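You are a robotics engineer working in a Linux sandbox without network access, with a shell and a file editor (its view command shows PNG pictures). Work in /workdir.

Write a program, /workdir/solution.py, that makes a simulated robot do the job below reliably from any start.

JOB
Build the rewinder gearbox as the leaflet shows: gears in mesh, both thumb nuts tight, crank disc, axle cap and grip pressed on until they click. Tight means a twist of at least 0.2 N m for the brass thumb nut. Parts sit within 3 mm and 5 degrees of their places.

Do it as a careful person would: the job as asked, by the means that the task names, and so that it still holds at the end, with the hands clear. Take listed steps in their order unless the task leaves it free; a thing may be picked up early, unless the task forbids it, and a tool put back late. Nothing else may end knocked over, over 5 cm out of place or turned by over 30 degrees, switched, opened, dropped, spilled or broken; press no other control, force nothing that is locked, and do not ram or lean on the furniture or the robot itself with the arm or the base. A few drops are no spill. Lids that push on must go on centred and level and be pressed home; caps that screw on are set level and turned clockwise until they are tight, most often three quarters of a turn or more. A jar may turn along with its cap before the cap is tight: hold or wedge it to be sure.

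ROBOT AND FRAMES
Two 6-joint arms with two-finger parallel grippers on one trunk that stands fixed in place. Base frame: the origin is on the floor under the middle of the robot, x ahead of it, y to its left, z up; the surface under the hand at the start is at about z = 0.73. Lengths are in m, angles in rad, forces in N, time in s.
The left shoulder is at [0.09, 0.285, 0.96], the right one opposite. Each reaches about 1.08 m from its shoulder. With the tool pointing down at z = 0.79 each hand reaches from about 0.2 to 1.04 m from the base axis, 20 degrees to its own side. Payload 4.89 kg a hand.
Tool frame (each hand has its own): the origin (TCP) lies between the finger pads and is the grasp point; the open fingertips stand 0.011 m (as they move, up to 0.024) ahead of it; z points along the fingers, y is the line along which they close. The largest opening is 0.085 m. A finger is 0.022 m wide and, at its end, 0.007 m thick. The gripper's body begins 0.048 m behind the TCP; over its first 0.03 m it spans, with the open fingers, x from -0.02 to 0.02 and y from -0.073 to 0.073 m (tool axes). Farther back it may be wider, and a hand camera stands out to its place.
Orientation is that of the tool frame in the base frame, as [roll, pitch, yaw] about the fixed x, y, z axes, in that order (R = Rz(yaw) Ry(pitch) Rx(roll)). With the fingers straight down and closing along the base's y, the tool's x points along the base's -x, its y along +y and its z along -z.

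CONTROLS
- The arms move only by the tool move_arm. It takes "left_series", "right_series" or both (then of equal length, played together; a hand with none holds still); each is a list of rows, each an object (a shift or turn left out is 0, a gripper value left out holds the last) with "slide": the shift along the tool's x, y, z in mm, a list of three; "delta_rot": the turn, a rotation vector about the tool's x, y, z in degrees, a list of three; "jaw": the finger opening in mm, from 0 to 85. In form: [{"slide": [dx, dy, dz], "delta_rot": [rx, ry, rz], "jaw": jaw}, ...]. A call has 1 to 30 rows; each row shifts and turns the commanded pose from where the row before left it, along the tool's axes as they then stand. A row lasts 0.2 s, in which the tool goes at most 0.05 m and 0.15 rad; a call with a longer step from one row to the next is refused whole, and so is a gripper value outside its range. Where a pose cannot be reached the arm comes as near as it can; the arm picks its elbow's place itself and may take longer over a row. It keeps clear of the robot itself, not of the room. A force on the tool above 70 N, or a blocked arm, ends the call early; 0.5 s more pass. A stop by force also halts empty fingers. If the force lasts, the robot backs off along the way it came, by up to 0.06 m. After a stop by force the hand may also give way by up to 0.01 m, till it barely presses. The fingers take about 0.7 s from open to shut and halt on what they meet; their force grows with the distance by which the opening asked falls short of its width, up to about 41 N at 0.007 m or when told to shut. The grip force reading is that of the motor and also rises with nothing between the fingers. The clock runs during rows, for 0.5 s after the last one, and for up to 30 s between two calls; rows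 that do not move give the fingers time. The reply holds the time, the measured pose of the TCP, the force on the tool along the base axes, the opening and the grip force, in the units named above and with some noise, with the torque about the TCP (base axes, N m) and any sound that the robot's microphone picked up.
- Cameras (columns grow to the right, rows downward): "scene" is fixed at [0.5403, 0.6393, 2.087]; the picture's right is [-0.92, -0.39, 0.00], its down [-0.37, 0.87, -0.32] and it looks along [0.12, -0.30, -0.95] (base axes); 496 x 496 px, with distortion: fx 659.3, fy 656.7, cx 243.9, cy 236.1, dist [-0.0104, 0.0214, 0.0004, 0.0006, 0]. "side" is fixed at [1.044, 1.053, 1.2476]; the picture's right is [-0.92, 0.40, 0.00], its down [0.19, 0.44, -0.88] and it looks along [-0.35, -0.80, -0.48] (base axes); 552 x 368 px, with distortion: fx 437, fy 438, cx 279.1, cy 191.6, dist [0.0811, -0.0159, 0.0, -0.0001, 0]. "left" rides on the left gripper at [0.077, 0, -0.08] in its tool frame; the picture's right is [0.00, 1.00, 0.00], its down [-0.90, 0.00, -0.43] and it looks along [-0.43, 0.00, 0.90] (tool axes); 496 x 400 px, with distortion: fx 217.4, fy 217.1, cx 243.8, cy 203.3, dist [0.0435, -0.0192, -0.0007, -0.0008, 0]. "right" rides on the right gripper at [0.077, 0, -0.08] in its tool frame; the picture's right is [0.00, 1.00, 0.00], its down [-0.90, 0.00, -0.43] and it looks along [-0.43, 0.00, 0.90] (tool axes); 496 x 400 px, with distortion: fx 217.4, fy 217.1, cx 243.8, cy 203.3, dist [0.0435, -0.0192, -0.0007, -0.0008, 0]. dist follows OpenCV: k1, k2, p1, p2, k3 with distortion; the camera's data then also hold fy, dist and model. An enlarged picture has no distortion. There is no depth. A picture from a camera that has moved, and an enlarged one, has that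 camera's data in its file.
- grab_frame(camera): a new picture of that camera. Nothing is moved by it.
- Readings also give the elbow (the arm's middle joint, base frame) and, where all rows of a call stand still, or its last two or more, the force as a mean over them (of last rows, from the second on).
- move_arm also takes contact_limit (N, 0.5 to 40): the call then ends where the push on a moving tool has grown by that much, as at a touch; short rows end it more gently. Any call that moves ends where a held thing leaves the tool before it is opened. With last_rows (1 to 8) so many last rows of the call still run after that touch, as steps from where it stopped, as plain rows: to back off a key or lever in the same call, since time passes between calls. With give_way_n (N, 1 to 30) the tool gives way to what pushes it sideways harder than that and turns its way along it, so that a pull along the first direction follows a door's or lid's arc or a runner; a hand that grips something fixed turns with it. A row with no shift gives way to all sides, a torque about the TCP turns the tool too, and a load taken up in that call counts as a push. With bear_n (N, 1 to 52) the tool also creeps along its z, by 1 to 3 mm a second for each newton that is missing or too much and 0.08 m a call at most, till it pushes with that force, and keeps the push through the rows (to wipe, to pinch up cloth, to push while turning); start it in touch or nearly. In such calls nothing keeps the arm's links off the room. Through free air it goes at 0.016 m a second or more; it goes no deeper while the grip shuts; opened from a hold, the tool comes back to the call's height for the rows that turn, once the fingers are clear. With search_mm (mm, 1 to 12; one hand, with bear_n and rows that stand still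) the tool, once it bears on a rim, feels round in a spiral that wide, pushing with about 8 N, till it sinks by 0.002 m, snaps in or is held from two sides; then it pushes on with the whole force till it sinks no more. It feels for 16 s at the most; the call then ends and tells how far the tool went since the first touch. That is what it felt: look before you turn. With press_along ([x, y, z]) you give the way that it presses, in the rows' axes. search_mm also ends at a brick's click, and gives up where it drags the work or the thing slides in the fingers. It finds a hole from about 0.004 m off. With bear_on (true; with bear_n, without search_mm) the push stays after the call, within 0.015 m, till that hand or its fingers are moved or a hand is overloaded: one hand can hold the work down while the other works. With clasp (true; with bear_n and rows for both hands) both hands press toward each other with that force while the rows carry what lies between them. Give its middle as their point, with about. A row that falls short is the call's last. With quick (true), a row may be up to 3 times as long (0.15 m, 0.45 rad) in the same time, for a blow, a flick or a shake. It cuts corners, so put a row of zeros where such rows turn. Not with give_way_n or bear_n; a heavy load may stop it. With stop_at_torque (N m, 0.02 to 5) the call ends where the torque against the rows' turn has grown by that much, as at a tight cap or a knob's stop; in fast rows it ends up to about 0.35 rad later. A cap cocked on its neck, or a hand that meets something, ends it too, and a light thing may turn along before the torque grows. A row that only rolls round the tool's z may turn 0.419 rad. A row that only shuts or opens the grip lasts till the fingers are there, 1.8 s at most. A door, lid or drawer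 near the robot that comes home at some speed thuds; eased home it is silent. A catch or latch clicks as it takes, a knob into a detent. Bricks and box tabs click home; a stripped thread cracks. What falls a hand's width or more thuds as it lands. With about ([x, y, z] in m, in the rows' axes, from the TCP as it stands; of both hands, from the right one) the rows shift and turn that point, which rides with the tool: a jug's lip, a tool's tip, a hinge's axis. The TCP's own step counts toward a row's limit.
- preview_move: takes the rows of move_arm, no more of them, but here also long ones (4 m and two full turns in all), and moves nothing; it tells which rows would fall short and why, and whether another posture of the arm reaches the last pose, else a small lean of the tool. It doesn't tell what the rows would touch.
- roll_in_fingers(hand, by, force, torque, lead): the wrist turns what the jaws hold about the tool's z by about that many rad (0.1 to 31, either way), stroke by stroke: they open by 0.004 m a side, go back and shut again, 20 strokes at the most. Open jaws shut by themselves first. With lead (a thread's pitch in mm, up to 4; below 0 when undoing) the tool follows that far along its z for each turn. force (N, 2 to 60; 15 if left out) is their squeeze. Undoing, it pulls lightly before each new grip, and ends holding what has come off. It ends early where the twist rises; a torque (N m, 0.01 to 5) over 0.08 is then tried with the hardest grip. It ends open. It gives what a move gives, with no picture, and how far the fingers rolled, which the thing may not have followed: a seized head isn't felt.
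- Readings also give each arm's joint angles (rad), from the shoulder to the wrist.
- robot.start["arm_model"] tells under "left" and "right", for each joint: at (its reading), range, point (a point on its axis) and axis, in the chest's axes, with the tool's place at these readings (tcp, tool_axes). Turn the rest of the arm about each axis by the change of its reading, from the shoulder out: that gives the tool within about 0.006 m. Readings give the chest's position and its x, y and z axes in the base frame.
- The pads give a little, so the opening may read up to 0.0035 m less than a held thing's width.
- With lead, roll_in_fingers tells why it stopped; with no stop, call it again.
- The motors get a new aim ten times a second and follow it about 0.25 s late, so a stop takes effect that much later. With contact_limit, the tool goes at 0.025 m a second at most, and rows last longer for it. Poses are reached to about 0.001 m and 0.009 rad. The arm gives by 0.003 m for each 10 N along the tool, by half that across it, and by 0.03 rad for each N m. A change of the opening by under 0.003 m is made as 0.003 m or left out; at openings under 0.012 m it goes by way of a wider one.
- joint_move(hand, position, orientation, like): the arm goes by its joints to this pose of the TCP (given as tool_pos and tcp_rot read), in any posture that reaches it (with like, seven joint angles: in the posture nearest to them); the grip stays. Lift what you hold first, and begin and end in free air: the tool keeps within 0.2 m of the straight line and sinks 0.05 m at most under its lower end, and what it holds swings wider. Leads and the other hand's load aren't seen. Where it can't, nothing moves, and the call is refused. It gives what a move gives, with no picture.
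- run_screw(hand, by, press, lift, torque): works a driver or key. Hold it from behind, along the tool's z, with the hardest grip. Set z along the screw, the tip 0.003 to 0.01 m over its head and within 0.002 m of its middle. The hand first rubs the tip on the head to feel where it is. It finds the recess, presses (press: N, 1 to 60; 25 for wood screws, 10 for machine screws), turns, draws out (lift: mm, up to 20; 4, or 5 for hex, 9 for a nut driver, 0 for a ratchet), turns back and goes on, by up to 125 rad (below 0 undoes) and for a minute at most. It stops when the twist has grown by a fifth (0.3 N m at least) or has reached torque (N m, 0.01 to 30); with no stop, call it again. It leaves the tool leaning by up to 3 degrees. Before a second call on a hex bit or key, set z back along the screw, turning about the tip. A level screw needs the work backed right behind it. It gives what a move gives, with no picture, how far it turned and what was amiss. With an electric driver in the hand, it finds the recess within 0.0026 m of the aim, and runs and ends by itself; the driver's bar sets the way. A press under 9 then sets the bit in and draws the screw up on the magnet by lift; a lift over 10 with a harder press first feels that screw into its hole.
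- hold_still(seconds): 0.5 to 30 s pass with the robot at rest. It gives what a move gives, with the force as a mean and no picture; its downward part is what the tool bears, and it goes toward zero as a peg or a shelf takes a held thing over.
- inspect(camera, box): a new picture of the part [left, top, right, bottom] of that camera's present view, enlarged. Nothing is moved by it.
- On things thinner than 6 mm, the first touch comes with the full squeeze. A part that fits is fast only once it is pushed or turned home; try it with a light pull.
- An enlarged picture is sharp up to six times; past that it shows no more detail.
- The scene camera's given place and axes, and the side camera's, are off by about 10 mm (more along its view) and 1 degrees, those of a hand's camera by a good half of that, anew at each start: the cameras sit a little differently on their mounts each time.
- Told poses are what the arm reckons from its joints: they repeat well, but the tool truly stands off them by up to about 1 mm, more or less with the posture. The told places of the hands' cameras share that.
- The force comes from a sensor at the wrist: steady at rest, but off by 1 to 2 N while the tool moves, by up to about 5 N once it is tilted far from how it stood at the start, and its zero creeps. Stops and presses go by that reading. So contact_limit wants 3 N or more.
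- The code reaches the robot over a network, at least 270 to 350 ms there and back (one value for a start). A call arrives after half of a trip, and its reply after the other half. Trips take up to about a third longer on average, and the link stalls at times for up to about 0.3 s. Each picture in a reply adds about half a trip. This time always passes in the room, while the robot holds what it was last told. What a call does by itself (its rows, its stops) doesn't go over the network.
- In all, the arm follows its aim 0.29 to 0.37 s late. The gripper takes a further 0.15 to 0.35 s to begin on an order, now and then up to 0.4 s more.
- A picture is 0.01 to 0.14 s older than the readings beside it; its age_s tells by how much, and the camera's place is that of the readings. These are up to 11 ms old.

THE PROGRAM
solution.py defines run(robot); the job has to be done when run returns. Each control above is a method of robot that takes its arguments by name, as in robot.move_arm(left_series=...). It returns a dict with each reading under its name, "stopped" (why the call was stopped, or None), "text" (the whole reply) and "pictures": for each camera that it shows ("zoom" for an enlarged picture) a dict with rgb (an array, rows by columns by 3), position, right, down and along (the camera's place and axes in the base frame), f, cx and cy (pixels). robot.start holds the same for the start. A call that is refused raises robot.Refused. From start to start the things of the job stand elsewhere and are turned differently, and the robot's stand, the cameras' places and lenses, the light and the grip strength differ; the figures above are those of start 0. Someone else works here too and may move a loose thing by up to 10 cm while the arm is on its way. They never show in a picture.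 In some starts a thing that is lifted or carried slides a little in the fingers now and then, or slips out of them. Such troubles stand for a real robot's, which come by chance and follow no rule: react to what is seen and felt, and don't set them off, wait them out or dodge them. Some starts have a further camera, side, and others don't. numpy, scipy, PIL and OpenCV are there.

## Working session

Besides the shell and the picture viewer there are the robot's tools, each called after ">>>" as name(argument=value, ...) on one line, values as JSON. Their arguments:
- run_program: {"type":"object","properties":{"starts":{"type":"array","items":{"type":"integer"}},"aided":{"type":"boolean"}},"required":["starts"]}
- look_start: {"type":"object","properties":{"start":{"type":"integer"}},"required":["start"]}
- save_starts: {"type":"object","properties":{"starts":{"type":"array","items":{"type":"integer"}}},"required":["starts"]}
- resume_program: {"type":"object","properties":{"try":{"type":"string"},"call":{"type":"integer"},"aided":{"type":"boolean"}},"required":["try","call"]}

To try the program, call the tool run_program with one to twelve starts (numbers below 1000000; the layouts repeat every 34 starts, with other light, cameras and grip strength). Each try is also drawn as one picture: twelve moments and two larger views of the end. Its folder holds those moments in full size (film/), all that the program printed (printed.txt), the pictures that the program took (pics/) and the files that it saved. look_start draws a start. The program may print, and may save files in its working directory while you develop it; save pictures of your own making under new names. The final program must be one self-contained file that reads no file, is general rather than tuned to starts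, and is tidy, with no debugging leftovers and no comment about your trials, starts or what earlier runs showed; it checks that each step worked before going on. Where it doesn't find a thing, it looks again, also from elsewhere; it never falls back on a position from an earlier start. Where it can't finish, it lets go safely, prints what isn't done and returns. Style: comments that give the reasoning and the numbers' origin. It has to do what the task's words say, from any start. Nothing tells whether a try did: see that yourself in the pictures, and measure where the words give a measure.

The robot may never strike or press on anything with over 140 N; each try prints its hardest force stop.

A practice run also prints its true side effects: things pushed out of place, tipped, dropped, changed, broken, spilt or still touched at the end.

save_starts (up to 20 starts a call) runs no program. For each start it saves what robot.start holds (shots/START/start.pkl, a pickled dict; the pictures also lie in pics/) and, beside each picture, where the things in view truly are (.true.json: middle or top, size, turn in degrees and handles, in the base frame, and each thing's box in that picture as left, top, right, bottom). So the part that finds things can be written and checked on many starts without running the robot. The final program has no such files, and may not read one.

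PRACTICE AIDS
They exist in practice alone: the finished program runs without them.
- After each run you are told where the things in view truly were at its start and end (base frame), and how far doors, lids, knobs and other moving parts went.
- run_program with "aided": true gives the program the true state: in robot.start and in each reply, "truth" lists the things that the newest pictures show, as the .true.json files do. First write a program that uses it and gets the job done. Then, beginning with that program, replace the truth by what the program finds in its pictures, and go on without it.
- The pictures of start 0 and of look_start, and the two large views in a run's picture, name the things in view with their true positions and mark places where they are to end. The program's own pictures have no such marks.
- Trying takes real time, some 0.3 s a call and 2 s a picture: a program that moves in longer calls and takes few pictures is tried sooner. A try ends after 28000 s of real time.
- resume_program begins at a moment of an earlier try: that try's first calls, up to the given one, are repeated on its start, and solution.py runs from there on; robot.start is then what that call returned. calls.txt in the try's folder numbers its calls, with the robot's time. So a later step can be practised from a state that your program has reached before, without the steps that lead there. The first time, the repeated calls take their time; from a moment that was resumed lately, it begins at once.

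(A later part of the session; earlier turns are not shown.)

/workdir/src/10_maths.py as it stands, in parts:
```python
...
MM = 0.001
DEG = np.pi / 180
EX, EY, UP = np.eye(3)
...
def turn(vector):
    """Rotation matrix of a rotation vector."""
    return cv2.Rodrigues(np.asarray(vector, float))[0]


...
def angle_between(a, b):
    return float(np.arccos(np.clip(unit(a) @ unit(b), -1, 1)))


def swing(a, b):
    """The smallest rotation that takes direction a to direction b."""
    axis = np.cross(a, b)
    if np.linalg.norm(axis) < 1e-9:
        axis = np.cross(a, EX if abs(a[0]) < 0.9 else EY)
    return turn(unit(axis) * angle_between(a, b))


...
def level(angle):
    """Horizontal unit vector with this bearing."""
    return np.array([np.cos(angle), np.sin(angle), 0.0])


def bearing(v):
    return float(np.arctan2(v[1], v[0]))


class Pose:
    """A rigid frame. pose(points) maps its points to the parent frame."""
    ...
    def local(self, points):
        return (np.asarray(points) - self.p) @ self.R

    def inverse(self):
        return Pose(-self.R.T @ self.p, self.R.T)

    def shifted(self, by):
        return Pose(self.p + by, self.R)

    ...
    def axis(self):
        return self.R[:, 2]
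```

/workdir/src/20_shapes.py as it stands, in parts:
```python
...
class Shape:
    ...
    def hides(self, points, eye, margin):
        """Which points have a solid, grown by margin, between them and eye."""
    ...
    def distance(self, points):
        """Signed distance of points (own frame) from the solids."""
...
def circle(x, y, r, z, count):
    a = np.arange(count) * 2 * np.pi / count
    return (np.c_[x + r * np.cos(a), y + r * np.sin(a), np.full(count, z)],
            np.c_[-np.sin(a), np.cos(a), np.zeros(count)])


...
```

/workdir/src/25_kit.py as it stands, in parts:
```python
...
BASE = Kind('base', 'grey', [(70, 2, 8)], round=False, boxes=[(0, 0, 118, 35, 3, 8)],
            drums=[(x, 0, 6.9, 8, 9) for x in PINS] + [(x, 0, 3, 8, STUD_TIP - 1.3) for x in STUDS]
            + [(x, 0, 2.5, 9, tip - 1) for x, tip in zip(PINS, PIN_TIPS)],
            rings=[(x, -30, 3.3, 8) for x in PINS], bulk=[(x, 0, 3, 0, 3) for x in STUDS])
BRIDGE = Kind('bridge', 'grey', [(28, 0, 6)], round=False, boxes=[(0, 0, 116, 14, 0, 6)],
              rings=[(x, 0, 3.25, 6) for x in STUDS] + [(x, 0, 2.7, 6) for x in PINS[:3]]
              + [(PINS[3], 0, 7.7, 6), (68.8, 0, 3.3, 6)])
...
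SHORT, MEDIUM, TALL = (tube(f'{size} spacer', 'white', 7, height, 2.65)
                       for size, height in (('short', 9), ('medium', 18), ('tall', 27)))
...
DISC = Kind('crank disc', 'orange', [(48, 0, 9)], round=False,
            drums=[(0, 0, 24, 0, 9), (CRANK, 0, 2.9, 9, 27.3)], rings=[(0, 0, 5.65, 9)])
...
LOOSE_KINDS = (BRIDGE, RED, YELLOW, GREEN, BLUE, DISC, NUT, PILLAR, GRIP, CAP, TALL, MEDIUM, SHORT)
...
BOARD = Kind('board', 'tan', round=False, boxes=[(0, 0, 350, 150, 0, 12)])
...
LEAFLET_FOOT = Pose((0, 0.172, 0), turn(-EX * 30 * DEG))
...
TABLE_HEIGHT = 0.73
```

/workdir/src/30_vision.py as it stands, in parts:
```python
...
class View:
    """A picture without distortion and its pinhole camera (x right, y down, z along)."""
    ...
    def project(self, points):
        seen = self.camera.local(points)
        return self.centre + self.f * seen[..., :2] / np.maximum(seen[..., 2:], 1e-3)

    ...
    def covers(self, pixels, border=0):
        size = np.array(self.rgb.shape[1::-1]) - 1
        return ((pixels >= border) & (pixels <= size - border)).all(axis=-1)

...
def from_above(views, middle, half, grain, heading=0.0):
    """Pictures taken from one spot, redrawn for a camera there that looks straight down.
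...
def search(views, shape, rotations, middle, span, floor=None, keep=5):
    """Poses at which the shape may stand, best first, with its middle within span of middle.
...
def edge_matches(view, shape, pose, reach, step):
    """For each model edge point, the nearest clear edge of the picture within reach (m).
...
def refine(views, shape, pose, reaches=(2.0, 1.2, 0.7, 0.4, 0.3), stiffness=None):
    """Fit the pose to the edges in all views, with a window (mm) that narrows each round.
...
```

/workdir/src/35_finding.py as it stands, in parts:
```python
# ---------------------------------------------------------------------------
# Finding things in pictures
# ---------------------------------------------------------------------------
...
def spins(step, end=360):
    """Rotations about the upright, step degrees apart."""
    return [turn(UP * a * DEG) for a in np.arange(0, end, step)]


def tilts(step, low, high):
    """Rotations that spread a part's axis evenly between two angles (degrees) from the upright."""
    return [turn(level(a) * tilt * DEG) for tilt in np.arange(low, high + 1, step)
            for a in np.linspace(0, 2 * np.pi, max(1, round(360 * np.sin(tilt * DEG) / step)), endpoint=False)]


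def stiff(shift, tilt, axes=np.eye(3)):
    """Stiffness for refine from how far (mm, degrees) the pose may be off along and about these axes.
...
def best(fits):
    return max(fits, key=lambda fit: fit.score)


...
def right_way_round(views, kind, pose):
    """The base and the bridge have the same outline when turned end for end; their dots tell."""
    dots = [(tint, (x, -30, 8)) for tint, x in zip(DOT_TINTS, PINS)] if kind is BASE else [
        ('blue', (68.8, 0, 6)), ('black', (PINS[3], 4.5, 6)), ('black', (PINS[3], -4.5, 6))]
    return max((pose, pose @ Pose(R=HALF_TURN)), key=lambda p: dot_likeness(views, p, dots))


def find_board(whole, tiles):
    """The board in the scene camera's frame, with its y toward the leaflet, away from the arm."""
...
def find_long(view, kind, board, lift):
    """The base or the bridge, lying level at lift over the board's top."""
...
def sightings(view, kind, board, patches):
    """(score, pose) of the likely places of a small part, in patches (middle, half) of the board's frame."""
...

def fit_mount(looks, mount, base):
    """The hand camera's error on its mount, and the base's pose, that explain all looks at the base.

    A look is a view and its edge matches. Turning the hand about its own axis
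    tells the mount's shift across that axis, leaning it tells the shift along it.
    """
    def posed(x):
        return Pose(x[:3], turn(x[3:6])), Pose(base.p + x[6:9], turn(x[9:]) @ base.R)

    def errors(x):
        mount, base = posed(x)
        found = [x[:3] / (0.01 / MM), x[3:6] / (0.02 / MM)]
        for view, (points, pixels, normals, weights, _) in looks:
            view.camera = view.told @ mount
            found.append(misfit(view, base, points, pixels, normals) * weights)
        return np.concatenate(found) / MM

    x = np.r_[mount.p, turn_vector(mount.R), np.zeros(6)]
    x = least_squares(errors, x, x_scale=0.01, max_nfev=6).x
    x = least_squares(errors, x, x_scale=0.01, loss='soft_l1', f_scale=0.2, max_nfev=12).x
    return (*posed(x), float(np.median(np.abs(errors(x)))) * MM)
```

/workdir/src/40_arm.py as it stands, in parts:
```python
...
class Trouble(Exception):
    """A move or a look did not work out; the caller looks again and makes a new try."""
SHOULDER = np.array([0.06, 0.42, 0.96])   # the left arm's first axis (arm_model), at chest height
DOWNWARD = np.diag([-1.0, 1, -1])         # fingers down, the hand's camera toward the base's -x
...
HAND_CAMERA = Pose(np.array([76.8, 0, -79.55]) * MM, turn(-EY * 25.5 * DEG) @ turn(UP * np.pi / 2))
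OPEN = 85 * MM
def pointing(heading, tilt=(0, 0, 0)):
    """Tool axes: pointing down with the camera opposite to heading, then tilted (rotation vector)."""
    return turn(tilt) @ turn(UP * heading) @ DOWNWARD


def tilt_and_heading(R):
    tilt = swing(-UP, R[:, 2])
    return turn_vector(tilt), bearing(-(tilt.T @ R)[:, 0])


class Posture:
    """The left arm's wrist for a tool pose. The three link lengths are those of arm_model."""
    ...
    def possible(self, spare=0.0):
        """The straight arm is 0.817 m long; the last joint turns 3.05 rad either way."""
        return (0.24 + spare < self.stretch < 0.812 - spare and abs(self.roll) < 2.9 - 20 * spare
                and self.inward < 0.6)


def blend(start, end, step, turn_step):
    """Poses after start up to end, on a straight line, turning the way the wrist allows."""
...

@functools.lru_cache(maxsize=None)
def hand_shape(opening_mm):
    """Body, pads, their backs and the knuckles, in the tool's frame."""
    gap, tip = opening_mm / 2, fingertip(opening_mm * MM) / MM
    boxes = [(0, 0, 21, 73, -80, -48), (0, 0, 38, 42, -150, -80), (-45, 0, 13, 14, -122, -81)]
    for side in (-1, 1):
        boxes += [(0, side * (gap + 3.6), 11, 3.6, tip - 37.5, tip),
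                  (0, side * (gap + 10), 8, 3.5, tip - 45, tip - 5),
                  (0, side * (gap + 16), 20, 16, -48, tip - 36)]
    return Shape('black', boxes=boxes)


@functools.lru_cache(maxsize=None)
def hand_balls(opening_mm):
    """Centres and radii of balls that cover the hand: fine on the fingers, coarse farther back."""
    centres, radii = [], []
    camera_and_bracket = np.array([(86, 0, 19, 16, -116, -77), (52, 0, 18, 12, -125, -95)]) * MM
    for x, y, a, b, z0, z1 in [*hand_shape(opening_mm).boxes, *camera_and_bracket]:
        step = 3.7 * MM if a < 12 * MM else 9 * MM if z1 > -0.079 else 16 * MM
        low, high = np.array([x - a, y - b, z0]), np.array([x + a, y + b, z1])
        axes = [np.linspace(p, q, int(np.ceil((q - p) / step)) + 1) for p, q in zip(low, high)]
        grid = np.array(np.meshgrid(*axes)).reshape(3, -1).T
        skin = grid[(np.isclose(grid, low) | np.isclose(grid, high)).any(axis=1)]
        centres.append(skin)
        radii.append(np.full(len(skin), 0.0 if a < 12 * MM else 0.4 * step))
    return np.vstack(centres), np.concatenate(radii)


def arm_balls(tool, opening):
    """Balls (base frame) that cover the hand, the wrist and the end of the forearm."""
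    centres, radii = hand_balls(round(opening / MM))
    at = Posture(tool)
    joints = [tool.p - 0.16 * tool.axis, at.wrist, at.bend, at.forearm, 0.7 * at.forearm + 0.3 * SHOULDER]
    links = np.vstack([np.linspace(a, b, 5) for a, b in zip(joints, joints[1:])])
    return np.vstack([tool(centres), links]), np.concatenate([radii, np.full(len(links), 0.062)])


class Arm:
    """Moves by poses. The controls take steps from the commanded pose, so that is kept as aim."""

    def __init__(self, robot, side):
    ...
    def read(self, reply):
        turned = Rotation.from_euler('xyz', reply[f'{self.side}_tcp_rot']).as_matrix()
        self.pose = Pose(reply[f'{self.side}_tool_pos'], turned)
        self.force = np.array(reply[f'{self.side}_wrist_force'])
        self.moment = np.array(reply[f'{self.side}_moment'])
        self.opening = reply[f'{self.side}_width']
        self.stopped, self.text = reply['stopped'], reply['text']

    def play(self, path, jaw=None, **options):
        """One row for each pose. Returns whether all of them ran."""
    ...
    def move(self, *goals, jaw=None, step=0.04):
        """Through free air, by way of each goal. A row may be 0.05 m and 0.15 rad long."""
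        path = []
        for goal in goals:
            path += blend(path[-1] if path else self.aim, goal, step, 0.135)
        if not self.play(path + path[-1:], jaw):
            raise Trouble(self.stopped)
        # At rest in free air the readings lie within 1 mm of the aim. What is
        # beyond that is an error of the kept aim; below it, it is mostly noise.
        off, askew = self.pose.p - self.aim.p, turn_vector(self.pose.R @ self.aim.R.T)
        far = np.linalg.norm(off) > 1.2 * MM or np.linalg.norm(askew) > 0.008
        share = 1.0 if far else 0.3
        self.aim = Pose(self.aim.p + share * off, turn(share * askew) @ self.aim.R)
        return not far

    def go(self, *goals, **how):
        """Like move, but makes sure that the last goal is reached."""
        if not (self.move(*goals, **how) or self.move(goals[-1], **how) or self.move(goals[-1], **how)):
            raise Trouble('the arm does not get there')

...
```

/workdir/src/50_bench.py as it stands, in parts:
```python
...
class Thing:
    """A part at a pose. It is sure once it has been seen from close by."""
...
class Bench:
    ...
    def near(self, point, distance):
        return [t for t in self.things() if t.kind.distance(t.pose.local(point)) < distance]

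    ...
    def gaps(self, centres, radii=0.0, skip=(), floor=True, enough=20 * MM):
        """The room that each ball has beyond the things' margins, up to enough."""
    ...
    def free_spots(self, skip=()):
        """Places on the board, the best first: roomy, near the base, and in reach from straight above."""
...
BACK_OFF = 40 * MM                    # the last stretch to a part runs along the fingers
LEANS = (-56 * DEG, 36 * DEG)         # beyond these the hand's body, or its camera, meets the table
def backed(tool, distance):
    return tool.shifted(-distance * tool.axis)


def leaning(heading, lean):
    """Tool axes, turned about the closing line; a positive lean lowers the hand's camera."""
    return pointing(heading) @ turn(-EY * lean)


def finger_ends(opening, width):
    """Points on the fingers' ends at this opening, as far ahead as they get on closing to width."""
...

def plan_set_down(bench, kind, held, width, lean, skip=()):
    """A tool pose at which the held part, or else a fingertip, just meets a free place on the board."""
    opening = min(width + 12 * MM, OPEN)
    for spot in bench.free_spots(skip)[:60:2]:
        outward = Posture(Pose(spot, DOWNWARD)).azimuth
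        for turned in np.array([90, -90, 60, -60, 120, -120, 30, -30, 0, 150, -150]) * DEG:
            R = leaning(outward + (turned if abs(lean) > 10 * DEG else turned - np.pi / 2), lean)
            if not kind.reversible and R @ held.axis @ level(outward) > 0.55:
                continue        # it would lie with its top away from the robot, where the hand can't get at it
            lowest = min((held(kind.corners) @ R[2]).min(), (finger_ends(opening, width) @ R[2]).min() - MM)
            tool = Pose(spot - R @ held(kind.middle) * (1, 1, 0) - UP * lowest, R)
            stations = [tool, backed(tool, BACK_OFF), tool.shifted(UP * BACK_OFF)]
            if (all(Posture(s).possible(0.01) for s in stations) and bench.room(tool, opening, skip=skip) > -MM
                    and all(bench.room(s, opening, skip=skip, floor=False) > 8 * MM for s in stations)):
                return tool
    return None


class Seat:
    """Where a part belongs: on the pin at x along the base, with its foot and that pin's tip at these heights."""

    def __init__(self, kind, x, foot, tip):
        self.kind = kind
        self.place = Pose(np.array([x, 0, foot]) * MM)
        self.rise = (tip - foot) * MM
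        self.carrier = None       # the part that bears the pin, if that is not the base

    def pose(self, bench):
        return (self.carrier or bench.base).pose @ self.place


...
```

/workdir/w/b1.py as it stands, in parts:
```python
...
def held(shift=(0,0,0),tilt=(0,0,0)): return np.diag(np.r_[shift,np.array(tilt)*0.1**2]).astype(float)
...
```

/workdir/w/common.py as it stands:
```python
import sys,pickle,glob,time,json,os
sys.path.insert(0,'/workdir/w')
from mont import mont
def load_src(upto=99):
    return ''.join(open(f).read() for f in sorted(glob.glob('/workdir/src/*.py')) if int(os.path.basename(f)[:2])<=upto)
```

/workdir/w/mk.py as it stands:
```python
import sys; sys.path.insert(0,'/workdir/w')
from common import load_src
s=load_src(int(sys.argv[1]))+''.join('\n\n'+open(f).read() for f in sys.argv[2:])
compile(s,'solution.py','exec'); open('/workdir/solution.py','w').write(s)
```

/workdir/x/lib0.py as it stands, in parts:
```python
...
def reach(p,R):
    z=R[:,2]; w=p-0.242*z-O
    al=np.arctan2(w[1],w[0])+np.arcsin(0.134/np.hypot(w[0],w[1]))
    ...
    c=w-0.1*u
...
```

```bash
cd /workdir && python3 - <<'E'
p='src/50_bench.py'; s=open(p).read()
a=s.index('def plan_set_down'); b=s.index('class Seat')
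s=s[:a]+'''def can_stand_up(bench, kind, pose, skip):
    """Whether the hand could come in leaning from the top end of a part that lay so."""
    for side in (1, -1) if kind.reversible else (1,):
        tool = backed(Pose(pose(kind.middle), leaning(bearing(-side * pose.axis), LEANS[1])), 32 * MM)
        if Posture(tool).possible(0.02) and bench.room(tool, 40 * MM, skip=skip, floor=False) > 8 * MM:
            return True
    return False


def plan_set_down(bench, kind, held, width, lean, skip=()):
    """A tool pose at which the held part, or else a fingertip, just meets a free place on the board."""
    opening = min(width + 12 * MM, OPEN)
    for spot in bench.free_spots(skip)[:80:2]:
        outward = Posture(Pose(spot, DOWNWARD)).azimuth
        for turned in np.array([90, -90, 60, -60, 120, -120, 30, -30, 0, 150, -150]) * DEG:
            R = leaning(outward + (turned if abs(lean) > 10 * DEG else turned - np.pi / 2), lean)
            lowest = min((held(kind.corners) @ R[2]).min(), (finger_ends(opening, width) @ R[2]).min() - MM)
            tool = Pose(spot - R @ held(kind.middle) * (1, 1, 0) - UP * lowest, R)
            stations = [tool, backed(tool, BACK_OFF), tool.shifted(UP * BACK_OFF)]
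            if (all(Posture(s).possible(0.01) for s in stations) and bench.room(tool, opening, skip=skip) > -MM
                    and all(bench.room(s, opening, skip=skip, floor=False) > 8 * MM for s in stations)
                    and (abs(R[2] @ held.axis) > 0.7 or can_stand_up(bench, kind, tool @ held, skip))):
                return tool
    return None


'''+s[b:]
open(p,'w').write(s)

p='src/40_arm.py'; s=open(p).read()
s=s.replace('''        path = []
        for goal in goals:
            path += blend(path[-1] if path else self.aim, goal, step, 0.135)
        if not self.play(path + path[-1:], jaw):''','''        path = []
        for goal in goals:
            # The arm lags its aim; a row at rest keeps it from cutting the corner.
            path += blend(path[-1] if path else self.aim, goal, step, 0.135) + [goal]
        if not self.play(path, jaw):''')
open(p,'w').write(s)

p='src/35_finding.py'; s=open(p).read()
a=s.index('def fit_mount')
s=s[:a]+'''@functools.lru_cache(maxsize=None)
def all_ways(kind):
    """Orientations close enough together that one of them is near any that the part may have."""
    if kind is DISC:
        return [R @ S for R in tilts(20, 0, 60) + tilts(20, 160, 180) for S in spins(45)]
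    return tilts(15, 0, 90 if kind.reversible else 180)


def settle(views, kind, pose):
    """The fine fit from a coarse pose. The coarse search knows nothing of a gear's teeth."""
    if kind.teeth or kind is DISC:
        nearby = [R @ pose.R @ S for R in tilts(5, 0, 10) for S in ([np.eye(3)] if kind.teeth else [
            turn(UP * a * DEG) for a in (-15, 0, 15)])]
        pose = search(views, kind, nearby, pose(kind.middle), 5 * MM, keep=1)[0]
    phases = [Pose(R=turn(UP * a * DEG)) for a in ((0, 5, 10) if kind.teeth else (0,))]
    return best(refine(views, kind, pose @ phase) for phase in phases)


def squared_up(views, kind, fit):
    """A part within 4 degrees of upright, or of upside down, stands on a flat face."""
    pose = fit.pose
    if kind.reversible and pose.axis[2] < 0:
        pose = pose.turned(turn(pose.R[:, 0] * np.pi), pose(kind.middle))
    if abs(pose.axis[2]) > np.cos(4 * DEG):
        pose = pose.turned(swing(pose.axis, UP * np.sign(pose.axis[2])), pose(kind.middle))
    return refine(views, kind, pose, (0.5, 0.3), stiff((9, 9, 9), (0.01, 0.01, 9)))


def identify(views, kinds, middle, span, floor):
    """(kind, fit) of the part that best explains the views near middle, or None."""
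    found = []
    for kind in kinds:
        for pose in search(views, kind, all_ways(kind), middle, span, floor, keep=4):
            found.append((kind, settle(views, kind, pose)))
    if not found:
        return None
    kind, fit = max(found, key=lambda f: f[1].score)
    return kind, squared_up(views, kind, fit)


'''+s[a:]
open(p,'w').write(s)
E
cat > src/60_eye.py <<'E'


# ---------------------------------------------------------------------------
# The hand's camera
# ---------------------------------------------------------------------------

def view_of(picture):
    left, _, right = np.linalg.svd(np.c_[picture['right'], picture['down'], picture['along']])
    told = Pose(picture['position'], left @ right)
    return View(picture['rgb'], told, picture['f'], (picture['cx'], picture['cy']), told)


def tool_of(view):
    """The tool's pose when the view was taken. It is steadier than the tool's own readings."""
    return view.told @ HAND_CAMERA.inverse()


class Eye:
    # Places for a part in the tool's frame: clear of the fingers, and some 45 degrees apart.
    STANDS = np.array([(-45, 0, 75), (85, 75, 75), (85, -75, 75), (20, 0, 65),
                       (-50, 0, 125), (85, 95, 125), (85, -95, 125), (60, 0, 125)]) * MM

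    def __init__(self, robot, arm):
        self.robot, self.arm = robot, arm
        self.lens = view_of(robot.start['pictures']['left'])
        self.lens.camera = Pose()
        self.mount = Pose()

    def camera(self, tool):
        return tool @ HAND_CAMERA @ self.mount

    def pixels(self, tool, points):
        return self.lens.project(self.camera(tool).local(points))

    def zoom(self, points, margin, screens=()):
        """An enlarged picture of the points and a margin around them."""
        around = (np.reshape(points, (-1, 1, 3)) + margin * np.vstack([np.eye(3), -np.eye(3)])).reshape(-1, 3)
        full = np.array(self.lens.rgb.shape[1::-1], float)
        pixels = np.clip(self.pixels(self.arm.aim, around), 0, full)
        size = full * np.clip((np.ptp(pixels, axis=0) / full).max(), 1 / 6, 1)     # sharp up to six times
        corner = np.clip((pixels.min(axis=0) + pixels.max(axis=0) - size) / 2, 0, full - size)
        view = view_of(self.robot.inspect(camera='left', box=np.r_[corner, corner + size].tolist())['pictures']['zoom'])
        view.camera = view.told @ self.mount
        view.screens = [(hand_shape(round(self.arm.opening / MM)), tool_of(view))]
        view.screens += [(thing.kind, thing.pose) for thing in screens]
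        return view

    def viewpoint(self, bench, thing, earlier):
        """A free tool pose with a clear view of the thing, from another side than the earlier views."""
        point, here, options = thing.middle, self.arm.aim, []
        outward = level(bearing(point - SHOULDER) + np.pi / 2)
        for lean, heading, stand in itertools.product((0, 0.3, 0.6, 0.85), np.arange(8) * np.pi / 4, self.STANDS):
            R = pointing(tilt_and_heading(here.R)[1] + heading, -outward * lean)
            tool = Pose(point - R @ stand, R)
            at = Posture(tool)
            if at.possible(0.01):
                ray = self.camera(tool).p - point
                fresh = min([angle_between(ray, view.camera.p - point) for view in earlier] + [45 * DEG])
                cost = (5 * np.linalg.norm(tool.p - here.p) + abs(at.roll - Posture(here).roll) + 2 * lean
                        + 25 * np.linalg.norm(ray) + 6 * max(angle_between(ray, UP) - 45 * DEG, 0) - 8 * fresh)
                options.append((cost, tool))
        others = [t for t in bench.near(point, 0.12) if t is not thing]
        samples = point + np.vstack([circle(0, 0, min(thing.kind.extent, 0.03), z, 8)[0] for z in (0, 0.01)])
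        found = None
        for cost, tool in sorted(options, key=lambda o: o[0]):
            if found and cost > found[0]:
                break
            eye = self.camera(tool).p
            screens = [(t.kind, t.pose) for t in others] + [(hand_shape(round(self.arm.opening / MM)), tool)]
            hidden = np.any([shape.hides(pose.local(samples), pose.local(eye), 0) for shape, pose in screens], axis=0)
            cost += 8 * (hidden | ~self.lens.covers(self.pixels(tool, samples), 20)).mean()
            if (not found or cost < found[0]) and bench.room(tool, self.arm.opening) > 15 * MM:
                found = (cost, tool)
        if not found:
            raise Trouble(f'no place to look at the {thing.kind.name} from')
        return found[1]
E
cat > src/70_worker.py <<'E'


# ---------------------------------------------------------------------------
# Getting about, and keeping track of the parts
# ---------------------------------------------------------------------------

# Both hands out of the scene camera's sight of the board, and a high place from which all is in reach.
RIGHT_PARK = np.array([0.33, -0.25, 1.2])
LEFT_PARKS = (Pose((0.25, 0.75, 1.05), pointing(0.7)), Pose((0.25, 0.12, 1.15), pointing(-0.7)))
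HUB = Pose((0.58, 0.42, 1.02), pointing(0))
# Turn of the hand, its lean and its height over the base, for the looks that measure the camera's mount.
MOUNT_LOOKS = ((0, 0, .18), (0, -.4, .14), (-1.3, 0, .13), (-2.6, 0, .13), (-2.6, -.4, .13),
               (-1.3, .3, .15), (0, .3, .15), (1.3, 0, .13), (2.6, 0, .13), (2.6, -.4, .13))
# The board and the table around it, in squares (middle, half side) of the board's frame.
PATCHES = [((x, y), (0.125, 0.125)) for x in (-0.375, -0.125, 0.125, 0.375) for y in (-0.2, 0.05)]


def levelled(pose, z=None):
    return Pose((*pose.p[:2], pose.p[2] if z is None else z), turn(UP * bearing(pose.R[:, 0])))


def family(kind):
    """The kinds that the scene camera can mistake for this one."""
    return (SHORT, MEDIUM, TALL) if kind.tint == 'white' else (kind,)


class Surveyor:
    """Moves the left hand clear of all that is known, and finds things with the two cameras."""

    def __init__(self, robot):
        self.robot = robot
        self.arm = Arm(robot, 'left')
        self.eye = Eye(robot, self.arm)
        self.bench = None
        self.scene_error = Pose()     # takes the scene camera from its told pose to its true one
        self.load = None              # the part in the hand; its pose is in the tool's frame
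        self.empty = []               # (tint, place) where a close look showed nothing

    def room(self, tool, opening):
        room = self.bench.room(tool, opening)
        if self.load:
            room = min(room, self.bench.gaps((tool @ self.load.pose)(self.load.kind.skin)).min())
        return room

    def is_clear(self, route, openings):
        """A way must keep 12 mm from everything, less only near its ends."""
        start, goal = self.arm.aim, route[-1]
        path = [pose for a, b in zip([start] + route, route) for pose in blend(a, b, 12 * MM, 0.1)]
        if not all(Posture(pose).possible(-0.002) for pose in path):
            return False
        for opening in openings:
            ends = [(end, self.room(end, opening)) for end in (start, goal)]
            for pose in path:
                need = min(12 * MM, *(room - MM + 0.15 * np.linalg.norm(pose.p - end.p) for end, room in ends))
                if self.room(pose, opening) < need:
                    return False
        return True

    def travel(self, goal, jaw=None):
        """Go by the lowest way that is clear, so that a part that slips out does not fall far."""
        start = self.arm.aim
        routes = [[goal]]
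        for height in self.bench.top + np.array([0.06, 0.09, 0.12, 0.16, 0.22]):
            rise = [max(height - pose.p[2], 0) for pose in (start, goal)]
            routes.append([start.shifted(UP * rise[0]), goal.shifted(UP * rise[1]), goal])
            routes.append([backed(start, rise[0]), backed(goal, rise[1]), goal])
        routes += [[route[0], HUB, *route[1:]] for route in routes[3:]]
        for route in routes:
            if self.is_clear(route, {self.arm.opening, jaw or self.arm.opening}):
                return self.arm.go(*route, jaw=jaw, step=0.025 if self.load else 0.04)
        raise Trouble('no clear way')

    def scene_views(self):
        """The whole picture of the scene camera, and 16 enlarged tiles that overlap a little."""
        side = self.robot.start['pictures']['scene']['rgb'].shape[0]
        corners = np.linspace(0, side - side // 4 - 6, 4)
        boxes = [[0, 0, side, side]] + [[x, y, x + side // 4 + 6, y + side // 4 + 6] for x in corners for y in corners]
        views = [view_of(self.robot.inspect(camera='scene', box=box)['pictures']['zoom']) for box in boxes]
        for view in views:
            view.camera = self.scene_error @ view.told
        return views[0], views[1:]

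    def mosaic(self, tiles, board):
        for tile in tiles:
            tile.camera = self.scene_error @ tile.told
        return from_above(tiles, board((0, -0.05, BOARD.height)), (0.54, 0.32), 0.6 * MM, bearing(board.R[:, 0]))

    def survey(self):
        """Find the board and the base, take the cameras' errors out, and note where the parts seem to be."""
        right = Arm(self.robot, 'right')
        right.play([Pose(p, right.aim.R) for p in np.linspace(right.aim.p, RIGHT_PARK, 16)[1:]])
        for park in LEFT_PARKS:
            self.arm.go(park)
            self.scene_error = Pose()
            whole, tiles = self.scene_views()
            seen = find_board(whole, tiles)
            if not seen:
                continue
            board = levelled(seen, TABLE_HEIGHT)
            self.scene_error = board @ seen.inverse()
            for guess in find_long(self.mosaic(tiles, board), BASE, board, 0)[:2]:
                self.bench = Bench(board, guess.pose)
                if self.measure_mount():
                    change = levelled(self.bench.base.pose) @ guess.pose.inverse()
                    self.scene_error = change @ self.scene_error
                    self.bench.board.pose = change @ board
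                    return self.note_parts(self.mosaic(tiles, self.bench.board.pose), LOOSE_KINDS)
            self.arm.go(HUB)
        raise Trouble('the base was not found')

    def measure_mount(self):
        """Look at the base from all round. Gives its pose and the error of the camera's mount."""
        bench, looks = self.bench, []
        bench.base.sure = False
        self.eye.mount = Pose()
        self.arm.go(HUB)
        for turned, lean, height in MOUNT_LOOKS:
            base = bench.base.pose
            point = base(UP * 18 * MM)
            heading, outward = Posture(Pose(point, DOWNWARD)).azimuth, level(bearing(point - SHOULDER) + np.pi / 2)
            axes = (turn(-outward * more) @ leaning(heading + turned, lean) for more in np.arange(0, 1, 0.05))
            tools = (backed(Pose(point, R), height) for R in axes)
            tool = next((t for t in tools if Posture(t).possible(0.005) and bench.room(t, OPEN) > 15 * MM), None)
            if not tool:
                continue
            self.travel(tool, OPEN)
            view = self.eye.zoom(base(BASE.corners), 10 * MM if looks else 30 * MM)
            guess = search([view], BASE, [turn(UP * a * DEG) @ base.R for a in (-2, 0, 2)], base(BASE.middle),
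                           20 * MM if looks else 45 * MM, base.p[2] + np.array([-12, 12]) * MM, keep=1)[0]
            fit = refine([view], BASE, guess, (5, 3, 2, 1.2, 0.7, 0.4, 0.3), stiff((50, 50, 20), (1, 1, 9)))
            if fit.share > 0.4:
                looks.append((view, edge_matches(view, BASE, fit.pose, 0.4 * MM, 1.5 * MM)))
                self.eye.mount, bench.base.pose, error = fit_mount(looks, self.eye.mount,
                                                                   base if looks[1:] else fit.pose)
        if len(looks) < 5 or error > 0.5 * MM:
            return False
        bench.base.pose = levelled(right_way_round([view for view, _ in looks], BASE, bench.base.pose))
        bench.base.sure = True
        return True

    def missing(self, kind):
        """How many of the kind's family are neither mounted, nor in the hand, nor seen from close by."""
        known = [t for t in [*self.bench.loose, *self.bench.mounted, self.load] if t and t.sure]
        return sum(k.count - sum(t.kind is k for t in known) for k in family(kind))

    def is_new(self, kind, middle):
        """Whether a sighting is not of a known thing, of the leaflet's drawings or of a place found empty."""
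        bench = self.bench
        others = [t for t in bench.loose + bench.mounted if t.kind.tint == kind.tint or t.sure and t in bench.loose]
        return (bench.board.pose.local(middle)[1] < LEAFLET_FOOT.p[1] + 13 * MM
                and all(t.kind.distance(t.pose.local(middle)) > (3 if t.kind.tint != kind.tint else 7) * MM
                        for t in others)
                and all(tint != kind.tint or np.linalg.norm((place - middle)[:2]) > 12 * MM
                        for tint, place in self.empty))

    def note_parts(self, view, kinds):
        """Put the likeliest places of the missing parts on the bench, as not yet sure."""
        bench = self.bench
        bench.loose = [t for t in bench.loose if t.sure or t.kind not in kinds]
        for kind in kinds:
            wanted = self.missing(kind) - sum(not t.sure and t.kind in family(kind) for t in bench.loose)
            if wanted <= 0:
                continue
            if kind is BRIDGE:
                poses = [fit.pose for fit in find_long(view, BRIDGE, bench.board.pose, 9 * MM)]
            else:
                poses = [pose for _, pose in sightings(view, MEDIUM if kind is TALL else kind, bench.board.pose, PATCHES)]
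            for pose in poses:
                on_base = bench.base.kind.distance(bench.base.pose.local(pose(kind.middle))) < 3 * MM
                if wanted and self.is_new(kind, pose(kind.middle)) and not on_base:
                    bench.loose.append(Thing(MEDIUM if kind is TALL else kind, pose, sure=False))
                    wanted -= 1

    def screens(self, thing, distance=0.1):
        return [t for t in self.bench.near(thing.middle, distance) if t is not thing and t.sure]

    def close_look(self, thing, margin):
        return self.eye.zoom(thing.pose(thing.kind.corners), margin, self.screens(thing))

    def examine(self, thing):
        """Look at a loose part from two sides. It ends sure, or is struck off the bench."""
        bench, views = self.bench, []
        thing.sure = False
        for _ in range(2):
            self.travel(self.eye.viewpoint(bench, thing, views))
            views.append(self.close_look(thing, 20 * MM))
        thing.views = views
E
cat > x/e3.py <<'E'
import pickle,time
def run(robot):
    w=Surveyor(robot); t0=time.process_time(); w.survey(); log=[]
    print('survey cpu %.0f'%(time.process_time()-t0), np.round(w.bench.base.pose.p*1000,1), np.round(w.eye.mount.p*1000,1), len(w.bench.loose))
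    todo=list(w.bench.loose)
    pk=lambda P:(P.p,P.R)
    while todo:
        t=min(todo,key=lambda t:np.linalg.norm(t.middle-w.arm.aim.p)); todo.remove(t)
        try: w.examine(t)
        except Trouble as e: print('TROUBLE',t.kind.name,e); continue
        log.append((t.kind.name,pk(t.pose),[(v.rgb,pk(v.camera),v.f,v.centre,pk(v.told)) for v in t.views]))
    pickle.dump((log,pk(w.bench.board.pose),pk(w.bench.base.pose),pk(w.eye.mount)),open('log.pkl','wb'))
    print('cpu %.0f'%(time.process_time()-t0))
E
python3 w/mk.py 70 x/e3.py; python3 w/c1.py 30 4
```

```text
{'bridge': 59, 'red gear': 23, 'yellow gear': 30, 'green gear': 40, 'blue gear': 30, 'crank disc': 30, 'thumb nut': 13, 'pillar': 0, 'grip': 0, 'axle cap': 15, 'tall spacer': 0, 'medium spacer': 8, 'short spacer': 27}
30 8s red(14/14>0) grip(0/0>90)(37/-52>0)
4 14s red(14/14>0) medium(0/0>90)(52/36>178)^16 green(7/7>0) cap(0/0>0) grip(0/0>90)(37/-52>0)
```

>>> run_program(starts=[1,3,4,21,22,28])

```text
start 1: the program ran to its end; ended at 162 s after 104 calls; force stops 0; side effects: none; picture: runs/009_start1/film.png
truly, at the start (base frame, m): gearbox base middle [0.907, 0.083, 0.777], turned -135.0 degrees; train gear middle [1.016, 0.385, 0.76], turned 156.0 degrees; short gear spacer middle [0.892, 0.164, 0.746], turned -154.0 degrees; train gear middle [1.068, 0.107, 0.755], turned 44.0 degrees; medium gear spacer middle [0.792, 0.264, 0.739], turned 134.0 degrees; train gear middle [1.102, 0.324, 0.75], turned 89.0 degrees; tall gear spacer middle [0.927, 0.32, 0.755], turned -122.0 degrees; train gear middle [0.87, 0.337, 0.743], turned -125.0 degrees; gearbox pillar middle [0.852, -0.145, 0.761], turned -92.0 degrees; gearbox pillar middle [0.798, -0.231, 0.749],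 turned -92.0 degrees; gearbox bridge middle [0.815, 0.153, 0.754], turned -135.0 degrees; brass thumb nut middle [0.737, 0.227, 0.737], turned 168.0 degrees; brass thumb nut middle [0.702, -0.206, 0.748], turned 68.0 degrees; crank disc middle [0.638, 0.037, 0.756], turned -2.0 degrees; axle cap middle [0.591, -0.081, 0.749], turned -120.0 degrees; crank grip middle [0.805, -0.097, 0.748], turned 52.0 degrees
truly, at the end (base frame, m): gearbox base middle [0.907, 0.083, 0.777], turned -135.0 degrees; train gear middle [1.016, 0.385, 0.76], turned 156.0 degrees; short gear spacer middle [0.892, 0.164, 0.746], turned -154.0 degrees; train gear middle [1.068, 0.107, 0.755], turned 44.0 degrees; medium gear spacer middle [0.792, 0.264, 0.739], turned 134.0 degrees; train gear middle [1.102, 0.324, 0.75], turned 89.0 degrees; tall gear spacer middle [0.927, 0.32, 0.755], turned -122.0 degrees; train gear middle [0.87, 0.337, 0.743], turned -125.0 degrees; gearbox pillar middle [0.852, -0.145, 0.761], turned -92.0 degrees; gearbox pillar middle [0.798, -0.231, 0.749], turned -92.0 degrees; gearbox bridge middle [0.815, 0.153, 0.754], turned -135.0 degrees; brass thumb nut middle [0.737, 0.227, 0.737], turned 168.0 degrees; brass thumb nut middle [0.702, -0.206, 0.748], turned 68.0 degrees; crank disc middle [0.638, 0.037, 0.756], turned -2.0 degrees; axle cap middle [0.591, -0.081, 0.749], turned -120.0 degrees; crank grip middle [0.805, -0.097, 0.748], turned 52.0 degrees
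survey cpu 23 [907.3  82.4 740.3] [ 0.4 -3.4 -3.1] 15
cpu 26

start 3: the program ran to its end; ended at 171 s after 103 calls; force stops 0; side effects: none; picture: runs/009_start3/film.png
truly, at the start (base frame, m): gearbox base middle [0.801, 0.33, 0.777], turned -135.0 degrees; train gear middle [1.094, 0.554, 0.756], turned -173.0 degrees; short gear spacer middle [0.754, 0.647, 0.734], turned -52.0 degrees; train gear middle [0.832, 0.245, 0.755], turned 138.0 degrees; medium gear spacer middle [0.713, 0.535, 0.739], turned -80.0 degrees; train gear middle [1.007, 0.604, 0.751], turned -16.0 degrees; tall gear spacer middle [0.858, 0.548, 0.755], turned -108.0 degrees; train gear middle [0.787, 0.576, 0.751], turned 117.0 degrees; gearbox pillar middle [0.874, 0.288, 0.761], turned 39.0 degrees; gearbox pillar middle [0.701, 0.033, 0.749], turned 165.0 degrees; gearbox bridge middle [0.709, 0.401, 0.754], turned -135.0 degrees; brass thumb nut middle [0.711, 0.189, 0.748], turned -172.0 degrees; brass thumb nut middle [0.537, 0.287, 0.748], turned 25.0 degrees; crank disc middle [0.584, 0.18, 0.756], turned 83.0 degrees; axle cap middle [0.463, 0.125, 0.736], turned -69.0 degrees; crank grip middle [0.493, 0.199, 0.748], turned -10.0 degrees
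truly, at the end (base frame, m): gearbox base middle [0.801, 0.33, 0.777], turned -135.0 degrees; train gear middle [1.094, 0.554, 0.756], turned -173.0 degrees; short gear spacer middle [0.754, 0.647, 0.734], turned -52.0 degrees; train gear middle [0.832, 0.245, 0.755], turned 138.0 degrees; medium gear spacer middle [0.713, 0.535, 0.739], turned -80.0 degrees; train gear middle [1.007, 0.604, 0.751], turned -16.0 degrees; tall gear spacer middle [0.858, 0.548, 0.755], turned -108.0 degrees; train gear middle [0.787, 0.576, 0.751], turned 117.0 degrees; gearbox pillar middle [0.874, 0.288, 0.761], turned 39.0 degrees; gearbox pillar middle [0.701, 0.033, 0.749], turned 165.0 degrees; gearbox bridge middle [0.709, 0.401, 0.754], turned -135.0 degrees; brass thumb nut middle [0.711, 0.189, 0.748], turned -172.0 degrees; brass thumb nut middle [0.537, 0.287, 0.748], turned 25.0 degrees; crank disc middle [0.584, 0.18, 0.756], turned 83.0 degrees; axle cap middle [0.463, 0.125, 0.736], turned -69.0 degrees; crank grip middle [0.493, 0.199, 0.748], turned -10.0 degrees
survey cpu 23 [800.9 329.6 741. ] [-2.   0.2 -2.7] 15
cpu 27

start 4: the program ran to its end; ended at 167 s after 103 calls; force stops 0; side effects: none; picture: runs/009_start4/film.png
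truly, at the start (base frame, m): gearbox base middle [0.766, 0.295, 0.777], turned -135.0 degrees; train gear middle [1.037, 0.496, 0.76], turned -36.0 degrees; short gear spacer middle [0.782, 0.549, 0.746], turned -73.0 degrees; train gear middle [0.861, 0.26, 0.755], turned 9.0 degrees; medium gear spacer middle [0.823, 0.605, 0.737], turned -135.0 degrees; train gear middle [0.989, 0.609, 0.739], turned -168.0 degrees; tall gear spacer middle [0.769, 0.585, 0.743], turned 96.0 degrees; train gear middle [0.902, 0.458, 0.755], turned -29.0 degrees; gearbox pillar middle [0.675, 0.104, 0.761], turned 138.0 degrees; gearbox pillar middle [0.648, 0.054, 0.761], turned -102.0 degrees; gearbox bridge middle [0.674, 0.366, 0.754], turned -135.0 degrees; brass thumb nut middle [0.623, 0.211, 0.748], turned 20.0 degrees; brass thumb nut middle [0.518, 0.259, 0.748], turned 168.0 degrees; crank disc middle [0.562, 0.17, 0.756], turned 122.0 degrees; axle cap middle [0.541, 0.006, 0.737], turned 9.0 degrees; crank grip middle [0.467, 0.078, 0.736], turned -31.0 degrees
truly, at the end (base frame, m): gearbox base middle [0.766, 0.295, 0.777], turned -135.0 degrees; train gear middle [1.037, 0.496, 0.76], turned -36.0 degrees; short gear spacer middle [0.782, 0.549, 0.746], turned -73.0 degrees; train gear middle [0.861, 0.26, 0.755], turned 9.0 degrees; medium gear spacer middle [0.823, 0.605, 0.737], turned -135.0 degrees; train gear middle [0.989, 0.609, 0.739], turned -168.0 degrees; tall gear spacer middle [0.769, 0.585, 0.743], turned 96.0 degrees; train gear middle [0.902, 0.458, 0.755], turned -29.0 degrees; gearbox pillar middle [0.675, 0.104, 0.761], turned 138.0 degrees; gearbox pillar middle [0.648, 0.054, 0.761], turned -102.0 degrees; gearbox bridge middle [0.674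, 0.366, 0.754], turned -135.0 degrees; brass thumb nut middle [0.623, 0.211, 0.748], turned 20.0 degrees; brass thumb nut middle [0.518, 0.259, 0.748], turned 168.0 degrees; crank disc middle [0.562, 0.17, 0.756], turned 122.0 degrees; axle cap middle [0.541, 0.006, 0.737], turned 9.0 degrees; crank grip middle [0.467, 0.078, 0.736], turned -31.0 degrees
survey cpu 23 [766.  294.7 741.2] [-7.  -4.3  0.4] 15
cpu 26

start 21: the program ran to its end; ended at 170 s after 104 calls; force stops 0; side effects: none; picture: runs/009_start21/film.png
truly, at the start (base frame, m): gearbox base middle [0.73, 0.33, 0.777], turned -135.0 degrees; train gear middle [0.841, 0.695, 0.757], turned -56.0 degrees; short gear spacer middle [0.78, 0.643, 0.737], turned 45.0 degrees; train gear middle [0.836, 0.304, 0.755], turned 141.0 degrees; medium gear spacer middle [0.771, 0.586, 0.751], turned -72.0 degrees; train gear middle [0.914, 0.623, 0.75], turned 144.0 degrees; tall gear spacer middle [0.782, 0.665, 0.743], turned -131.0 degrees; train gear middle [0.818, 0.477, 0.755], turned 135.0 degrees; gearbox pillar middle [0.87, 0.349, 0.761], turned 65.0 degrees; gearbox pillar middle [0.618, 0.102, 0.761], turned -85.0 degrees; gearbox bridge middle [0.639, 0.401, 0.754], turned -135.0 degrees; brass thumb nut middle [0.528, 0.466, 0.737], turned -91.0 degrees; brass thumb nut middle [0.56, 0.185, 0.748], turned 83.0 degrees; crank disc middle [0.455, 0.264, 0.756], turned -46.0 degrees; axle cap middle [0.629, 0.158, 0.749], turned 26.0 degrees; crank grip middle [0.563, 0.134, 0.748], turned 49.0 degrees
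truly, at the end (base frame, m): gearbox base middle [0.73, 0.33, 0.777], turned -135.0 degrees; train gear middle [0.841, 0.695, 0.757], turned -56.0 degrees; short gear spacer middle [0.78, 0.643, 0.737], turned 45.0 degrees; train gear middle [0.836, 0.304, 0.755], turned 141.0 degrees; medium gear spacer middle [0.771, 0.586, 0.751], turned -72.0 degrees; train gear middle [0.914, 0.623, 0.75], turned 144.0 degrees; tall gear spacer middle [0.782, 0.665, 0.743], turned -131.0 degrees; train gear middle [0.818, 0.477, 0.755], turned 135.0 degrees; gearbox pillar middle [0.87, 0.349, 0.761], turned 65.0 degrees; gearbox pillar middle [0.618, 0.102, 0.761], turned -85.0 degrees; gearbox bridge middle [0.639, 0.401, 0.754], turned -135.0 degrees; brass thumb nut middle [0.528, 0.466, 0.737], turned -91.0 degrees; brass thumb nut middle [0.56, 0.185, 0.748], turned 83.0 degrees; crank disc middle [0.455, 0.264, 0.756], turned -46.0 degrees; axle cap middle [0.629, 0.158, 0.749], turned 26.0 degrees; crank grip middle [0.563, 0.134, 0.748], turned 49.0 degrees
survey cpu 23 [730.  330.5 740.9] [-2.6 -2.7  1.8] 15
cpu 26

start 22: the program ran to its end; ended at 154 s after 103 calls; force stops 0; side effects: none; picture: runs/009_start22/film.png
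truly, at the start (base frame, m): gearbox base middle [0.837, 0.224, 0.777], turned -135.0 degrees; train gear middle [1.103, 0.502, 0.748], turned -168.0 degrees; short gear spacer middle [0.821, 0.469, 0.734], turned -163.0 degrees; train gear middle [1.016, 0.286, 0.755], turned -162.0 degrees; medium gear spacer middle [0.776, 0.387, 0.751], turned -47.0 degrees; train gear middle [0.923, 0.549, 0.751], turned 99.0 degrees; tall gear spacer middle [0.837, 0.306, 0.755], turned -11.0 degrees; train gear middle [0.759, 0.45, 0.743], turned 127.0 degrees; gearbox pillar middle [0.83, 0.122, 0.761], turned -42.0 degrees; gearbox pillar middle [0.693, -0.068, 0.761], turned 114.0 degrees; gearbox bridge middle [0.745, 0.295, 0.754], turned -135.0 degrees; brass thumb nut middle [0.652, 0.35, 0.737], turned -43.0 degrees; brass thumb nut middle [0.615, -0.061, 0.742], turned -49.0 degrees; crank disc middle [0.566, 0.134, 0.756], turned 69.0 degrees; axle cap middle [0.526, 0.017, 0.737], turned 32.0 degrees; crank grip middle [0.642, 0.05, 0.748], turned -30.0 degrees
truly, at the end (base frame, m): gearbox base middle [0.837, 0.224, 0.777], turned -135.0 degrees; train gear middle [1.103, 0.502, 0.748], turned -168.0 degrees; short gear spacer middle [0.821, 0.469, 0.734], turned -163.0 degrees; train gear middle [1.016, 0.286, 0.755], turned -162.0 degrees; medium gear spacer middle [0.776, 0.387, 0.751], turned -47.0 degrees; train gear middle [0.923, 0.549, 0.751], turned 99.0 degrees; tall gear spacer middle [0.837, 0.306, 0.755], turned -11.0 degrees; train gear middle [0.759, 0.45, 0.743], turned 127.0 degrees; gearbox pillar middle [0.83, 0.122, 0.761], turned -42.0 degrees; gearbox pillar middle [0.693, -0.068, 0.761], turned 114.0 degrees; gearbox bridge middle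 [0.745, 0.295, 0.754], turned -135.0 degrees; brass thumb nut middle [0.652, 0.35, 0.737], turned -43.0 degrees; brass thumb nut middle [0.615, -0.061, 0.742], turned -49.0 degrees; crank disc middle [0.566, 0.134, 0.756], turned 69.0 degrees; axle cap middle [0.526, 0.017, 0.737], turned 32.0 degrees; crank grip middle [0.642, 0.05, 0.748], turned -30.0 degrees
survey cpu 22 [836.2 223.8 741.8] [ 2.5 -7.8  3.4] 15
cpu 25

start 28: the program ran to its end; ended at 169 s after 103 calls; force stops 0; side effects: none; picture: runs/009_start28/film.png
truly, at the start (base frame, m): gearbox base middle [0.73, 0.33, 0.777], turned -135.0 degrees; train gear middle [0.901, 0.639, 0.76], turned -143.0 degrees; short gear spacer middle [0.686, 0.548, 0.734], turned -18.0 degrees; train gear middle [0.955, 0.41, 0.755], turned 59.0 degrees; medium gear spacer middle [0.806, 0.629, 0.751], turned -15.0 degrees; train gear middle [1.013, 0.548, 0.75], turned 102.0 degrees; tall gear spacer middle [0.784, 0.657, 0.743], turned 38.0 degrees; train gear middle [0.839, 0.467, 0.755], turned 6.0 degrees; gearbox pillar middle [0.756, 0.25, 0.761], turned -136.0 degrees; gearbox pillar middle [0.572, 0.064, 0.761], turned -84.0 degrees; gearbox bridge middle [0.639, 0.401, 0.754], turned -135.0 degrees; brass thumb nut middle [0.611, 0.304, 0.748], turned 72.0 degrees; brass thumb nut middle [0.473, 0.05, 0.737], turned 79.0 degrees; crank disc middle [0.413, 0.18, 0.756], turned 149.0 degrees; axle cap middle [0.551, 0.172, 0.749], turned -10.0 degrees; crank grip middle [0.511, 0.281, 0.748], turned 39.0 degrees
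truly, at the end (base frame, m): gearbox base middle [0.73, 0.33, 0.777], turned -135.0 degrees; train gear middle [0.901, 0.639, 0.76], turned -143.0 degrees; short gear spacer middle [0.686, 0.548, 0.734], turned -18.0 degrees; train gear middle [0.955, 0.41, 0.755], turned 59.0 degrees; medium gear spacer middle [0.806, 0.629, 0.751], turned -15.0 degrees; train gear middle [1.013, 0.548, 0.75], turned 102.0 degrees; tall gear spacer middle [0.784, 0.657, 0.743], turned 38.0 degrees; train gear middle [0.839, 0.467, 0.755], turned 6.0 degrees; gearbox pillar middle [0.756, 0.25, 0.761], turned -136.0 degrees; gearbox pillar middle [0.572, 0.064, 0.761], turned -84.0 degrees; gearbox bridge middle [0.639, 0.401, 0.754], turned -135.0 degrees; brass thumb nut middle [0.611, 0.304, 0.748], turned 72.0 degrees; brass thumb nut middle [0.473, 0.05, 0.737], turned 79.0 degrees; crank disc middle [0.413, 0.18, 0.756], turned 149.0 degrees; axle cap middle [0.551, 0.172, 0.749], turned -10.0 degrees; crank grip middle [0.511, 0.281, 0.748], turned 39.0 degrees
survey cpu 22 [730.2 330.6 741.4] [-1.1  4.7 -9.2] 15
TROUBLE red gear the arm does not get there
cpu 26
```

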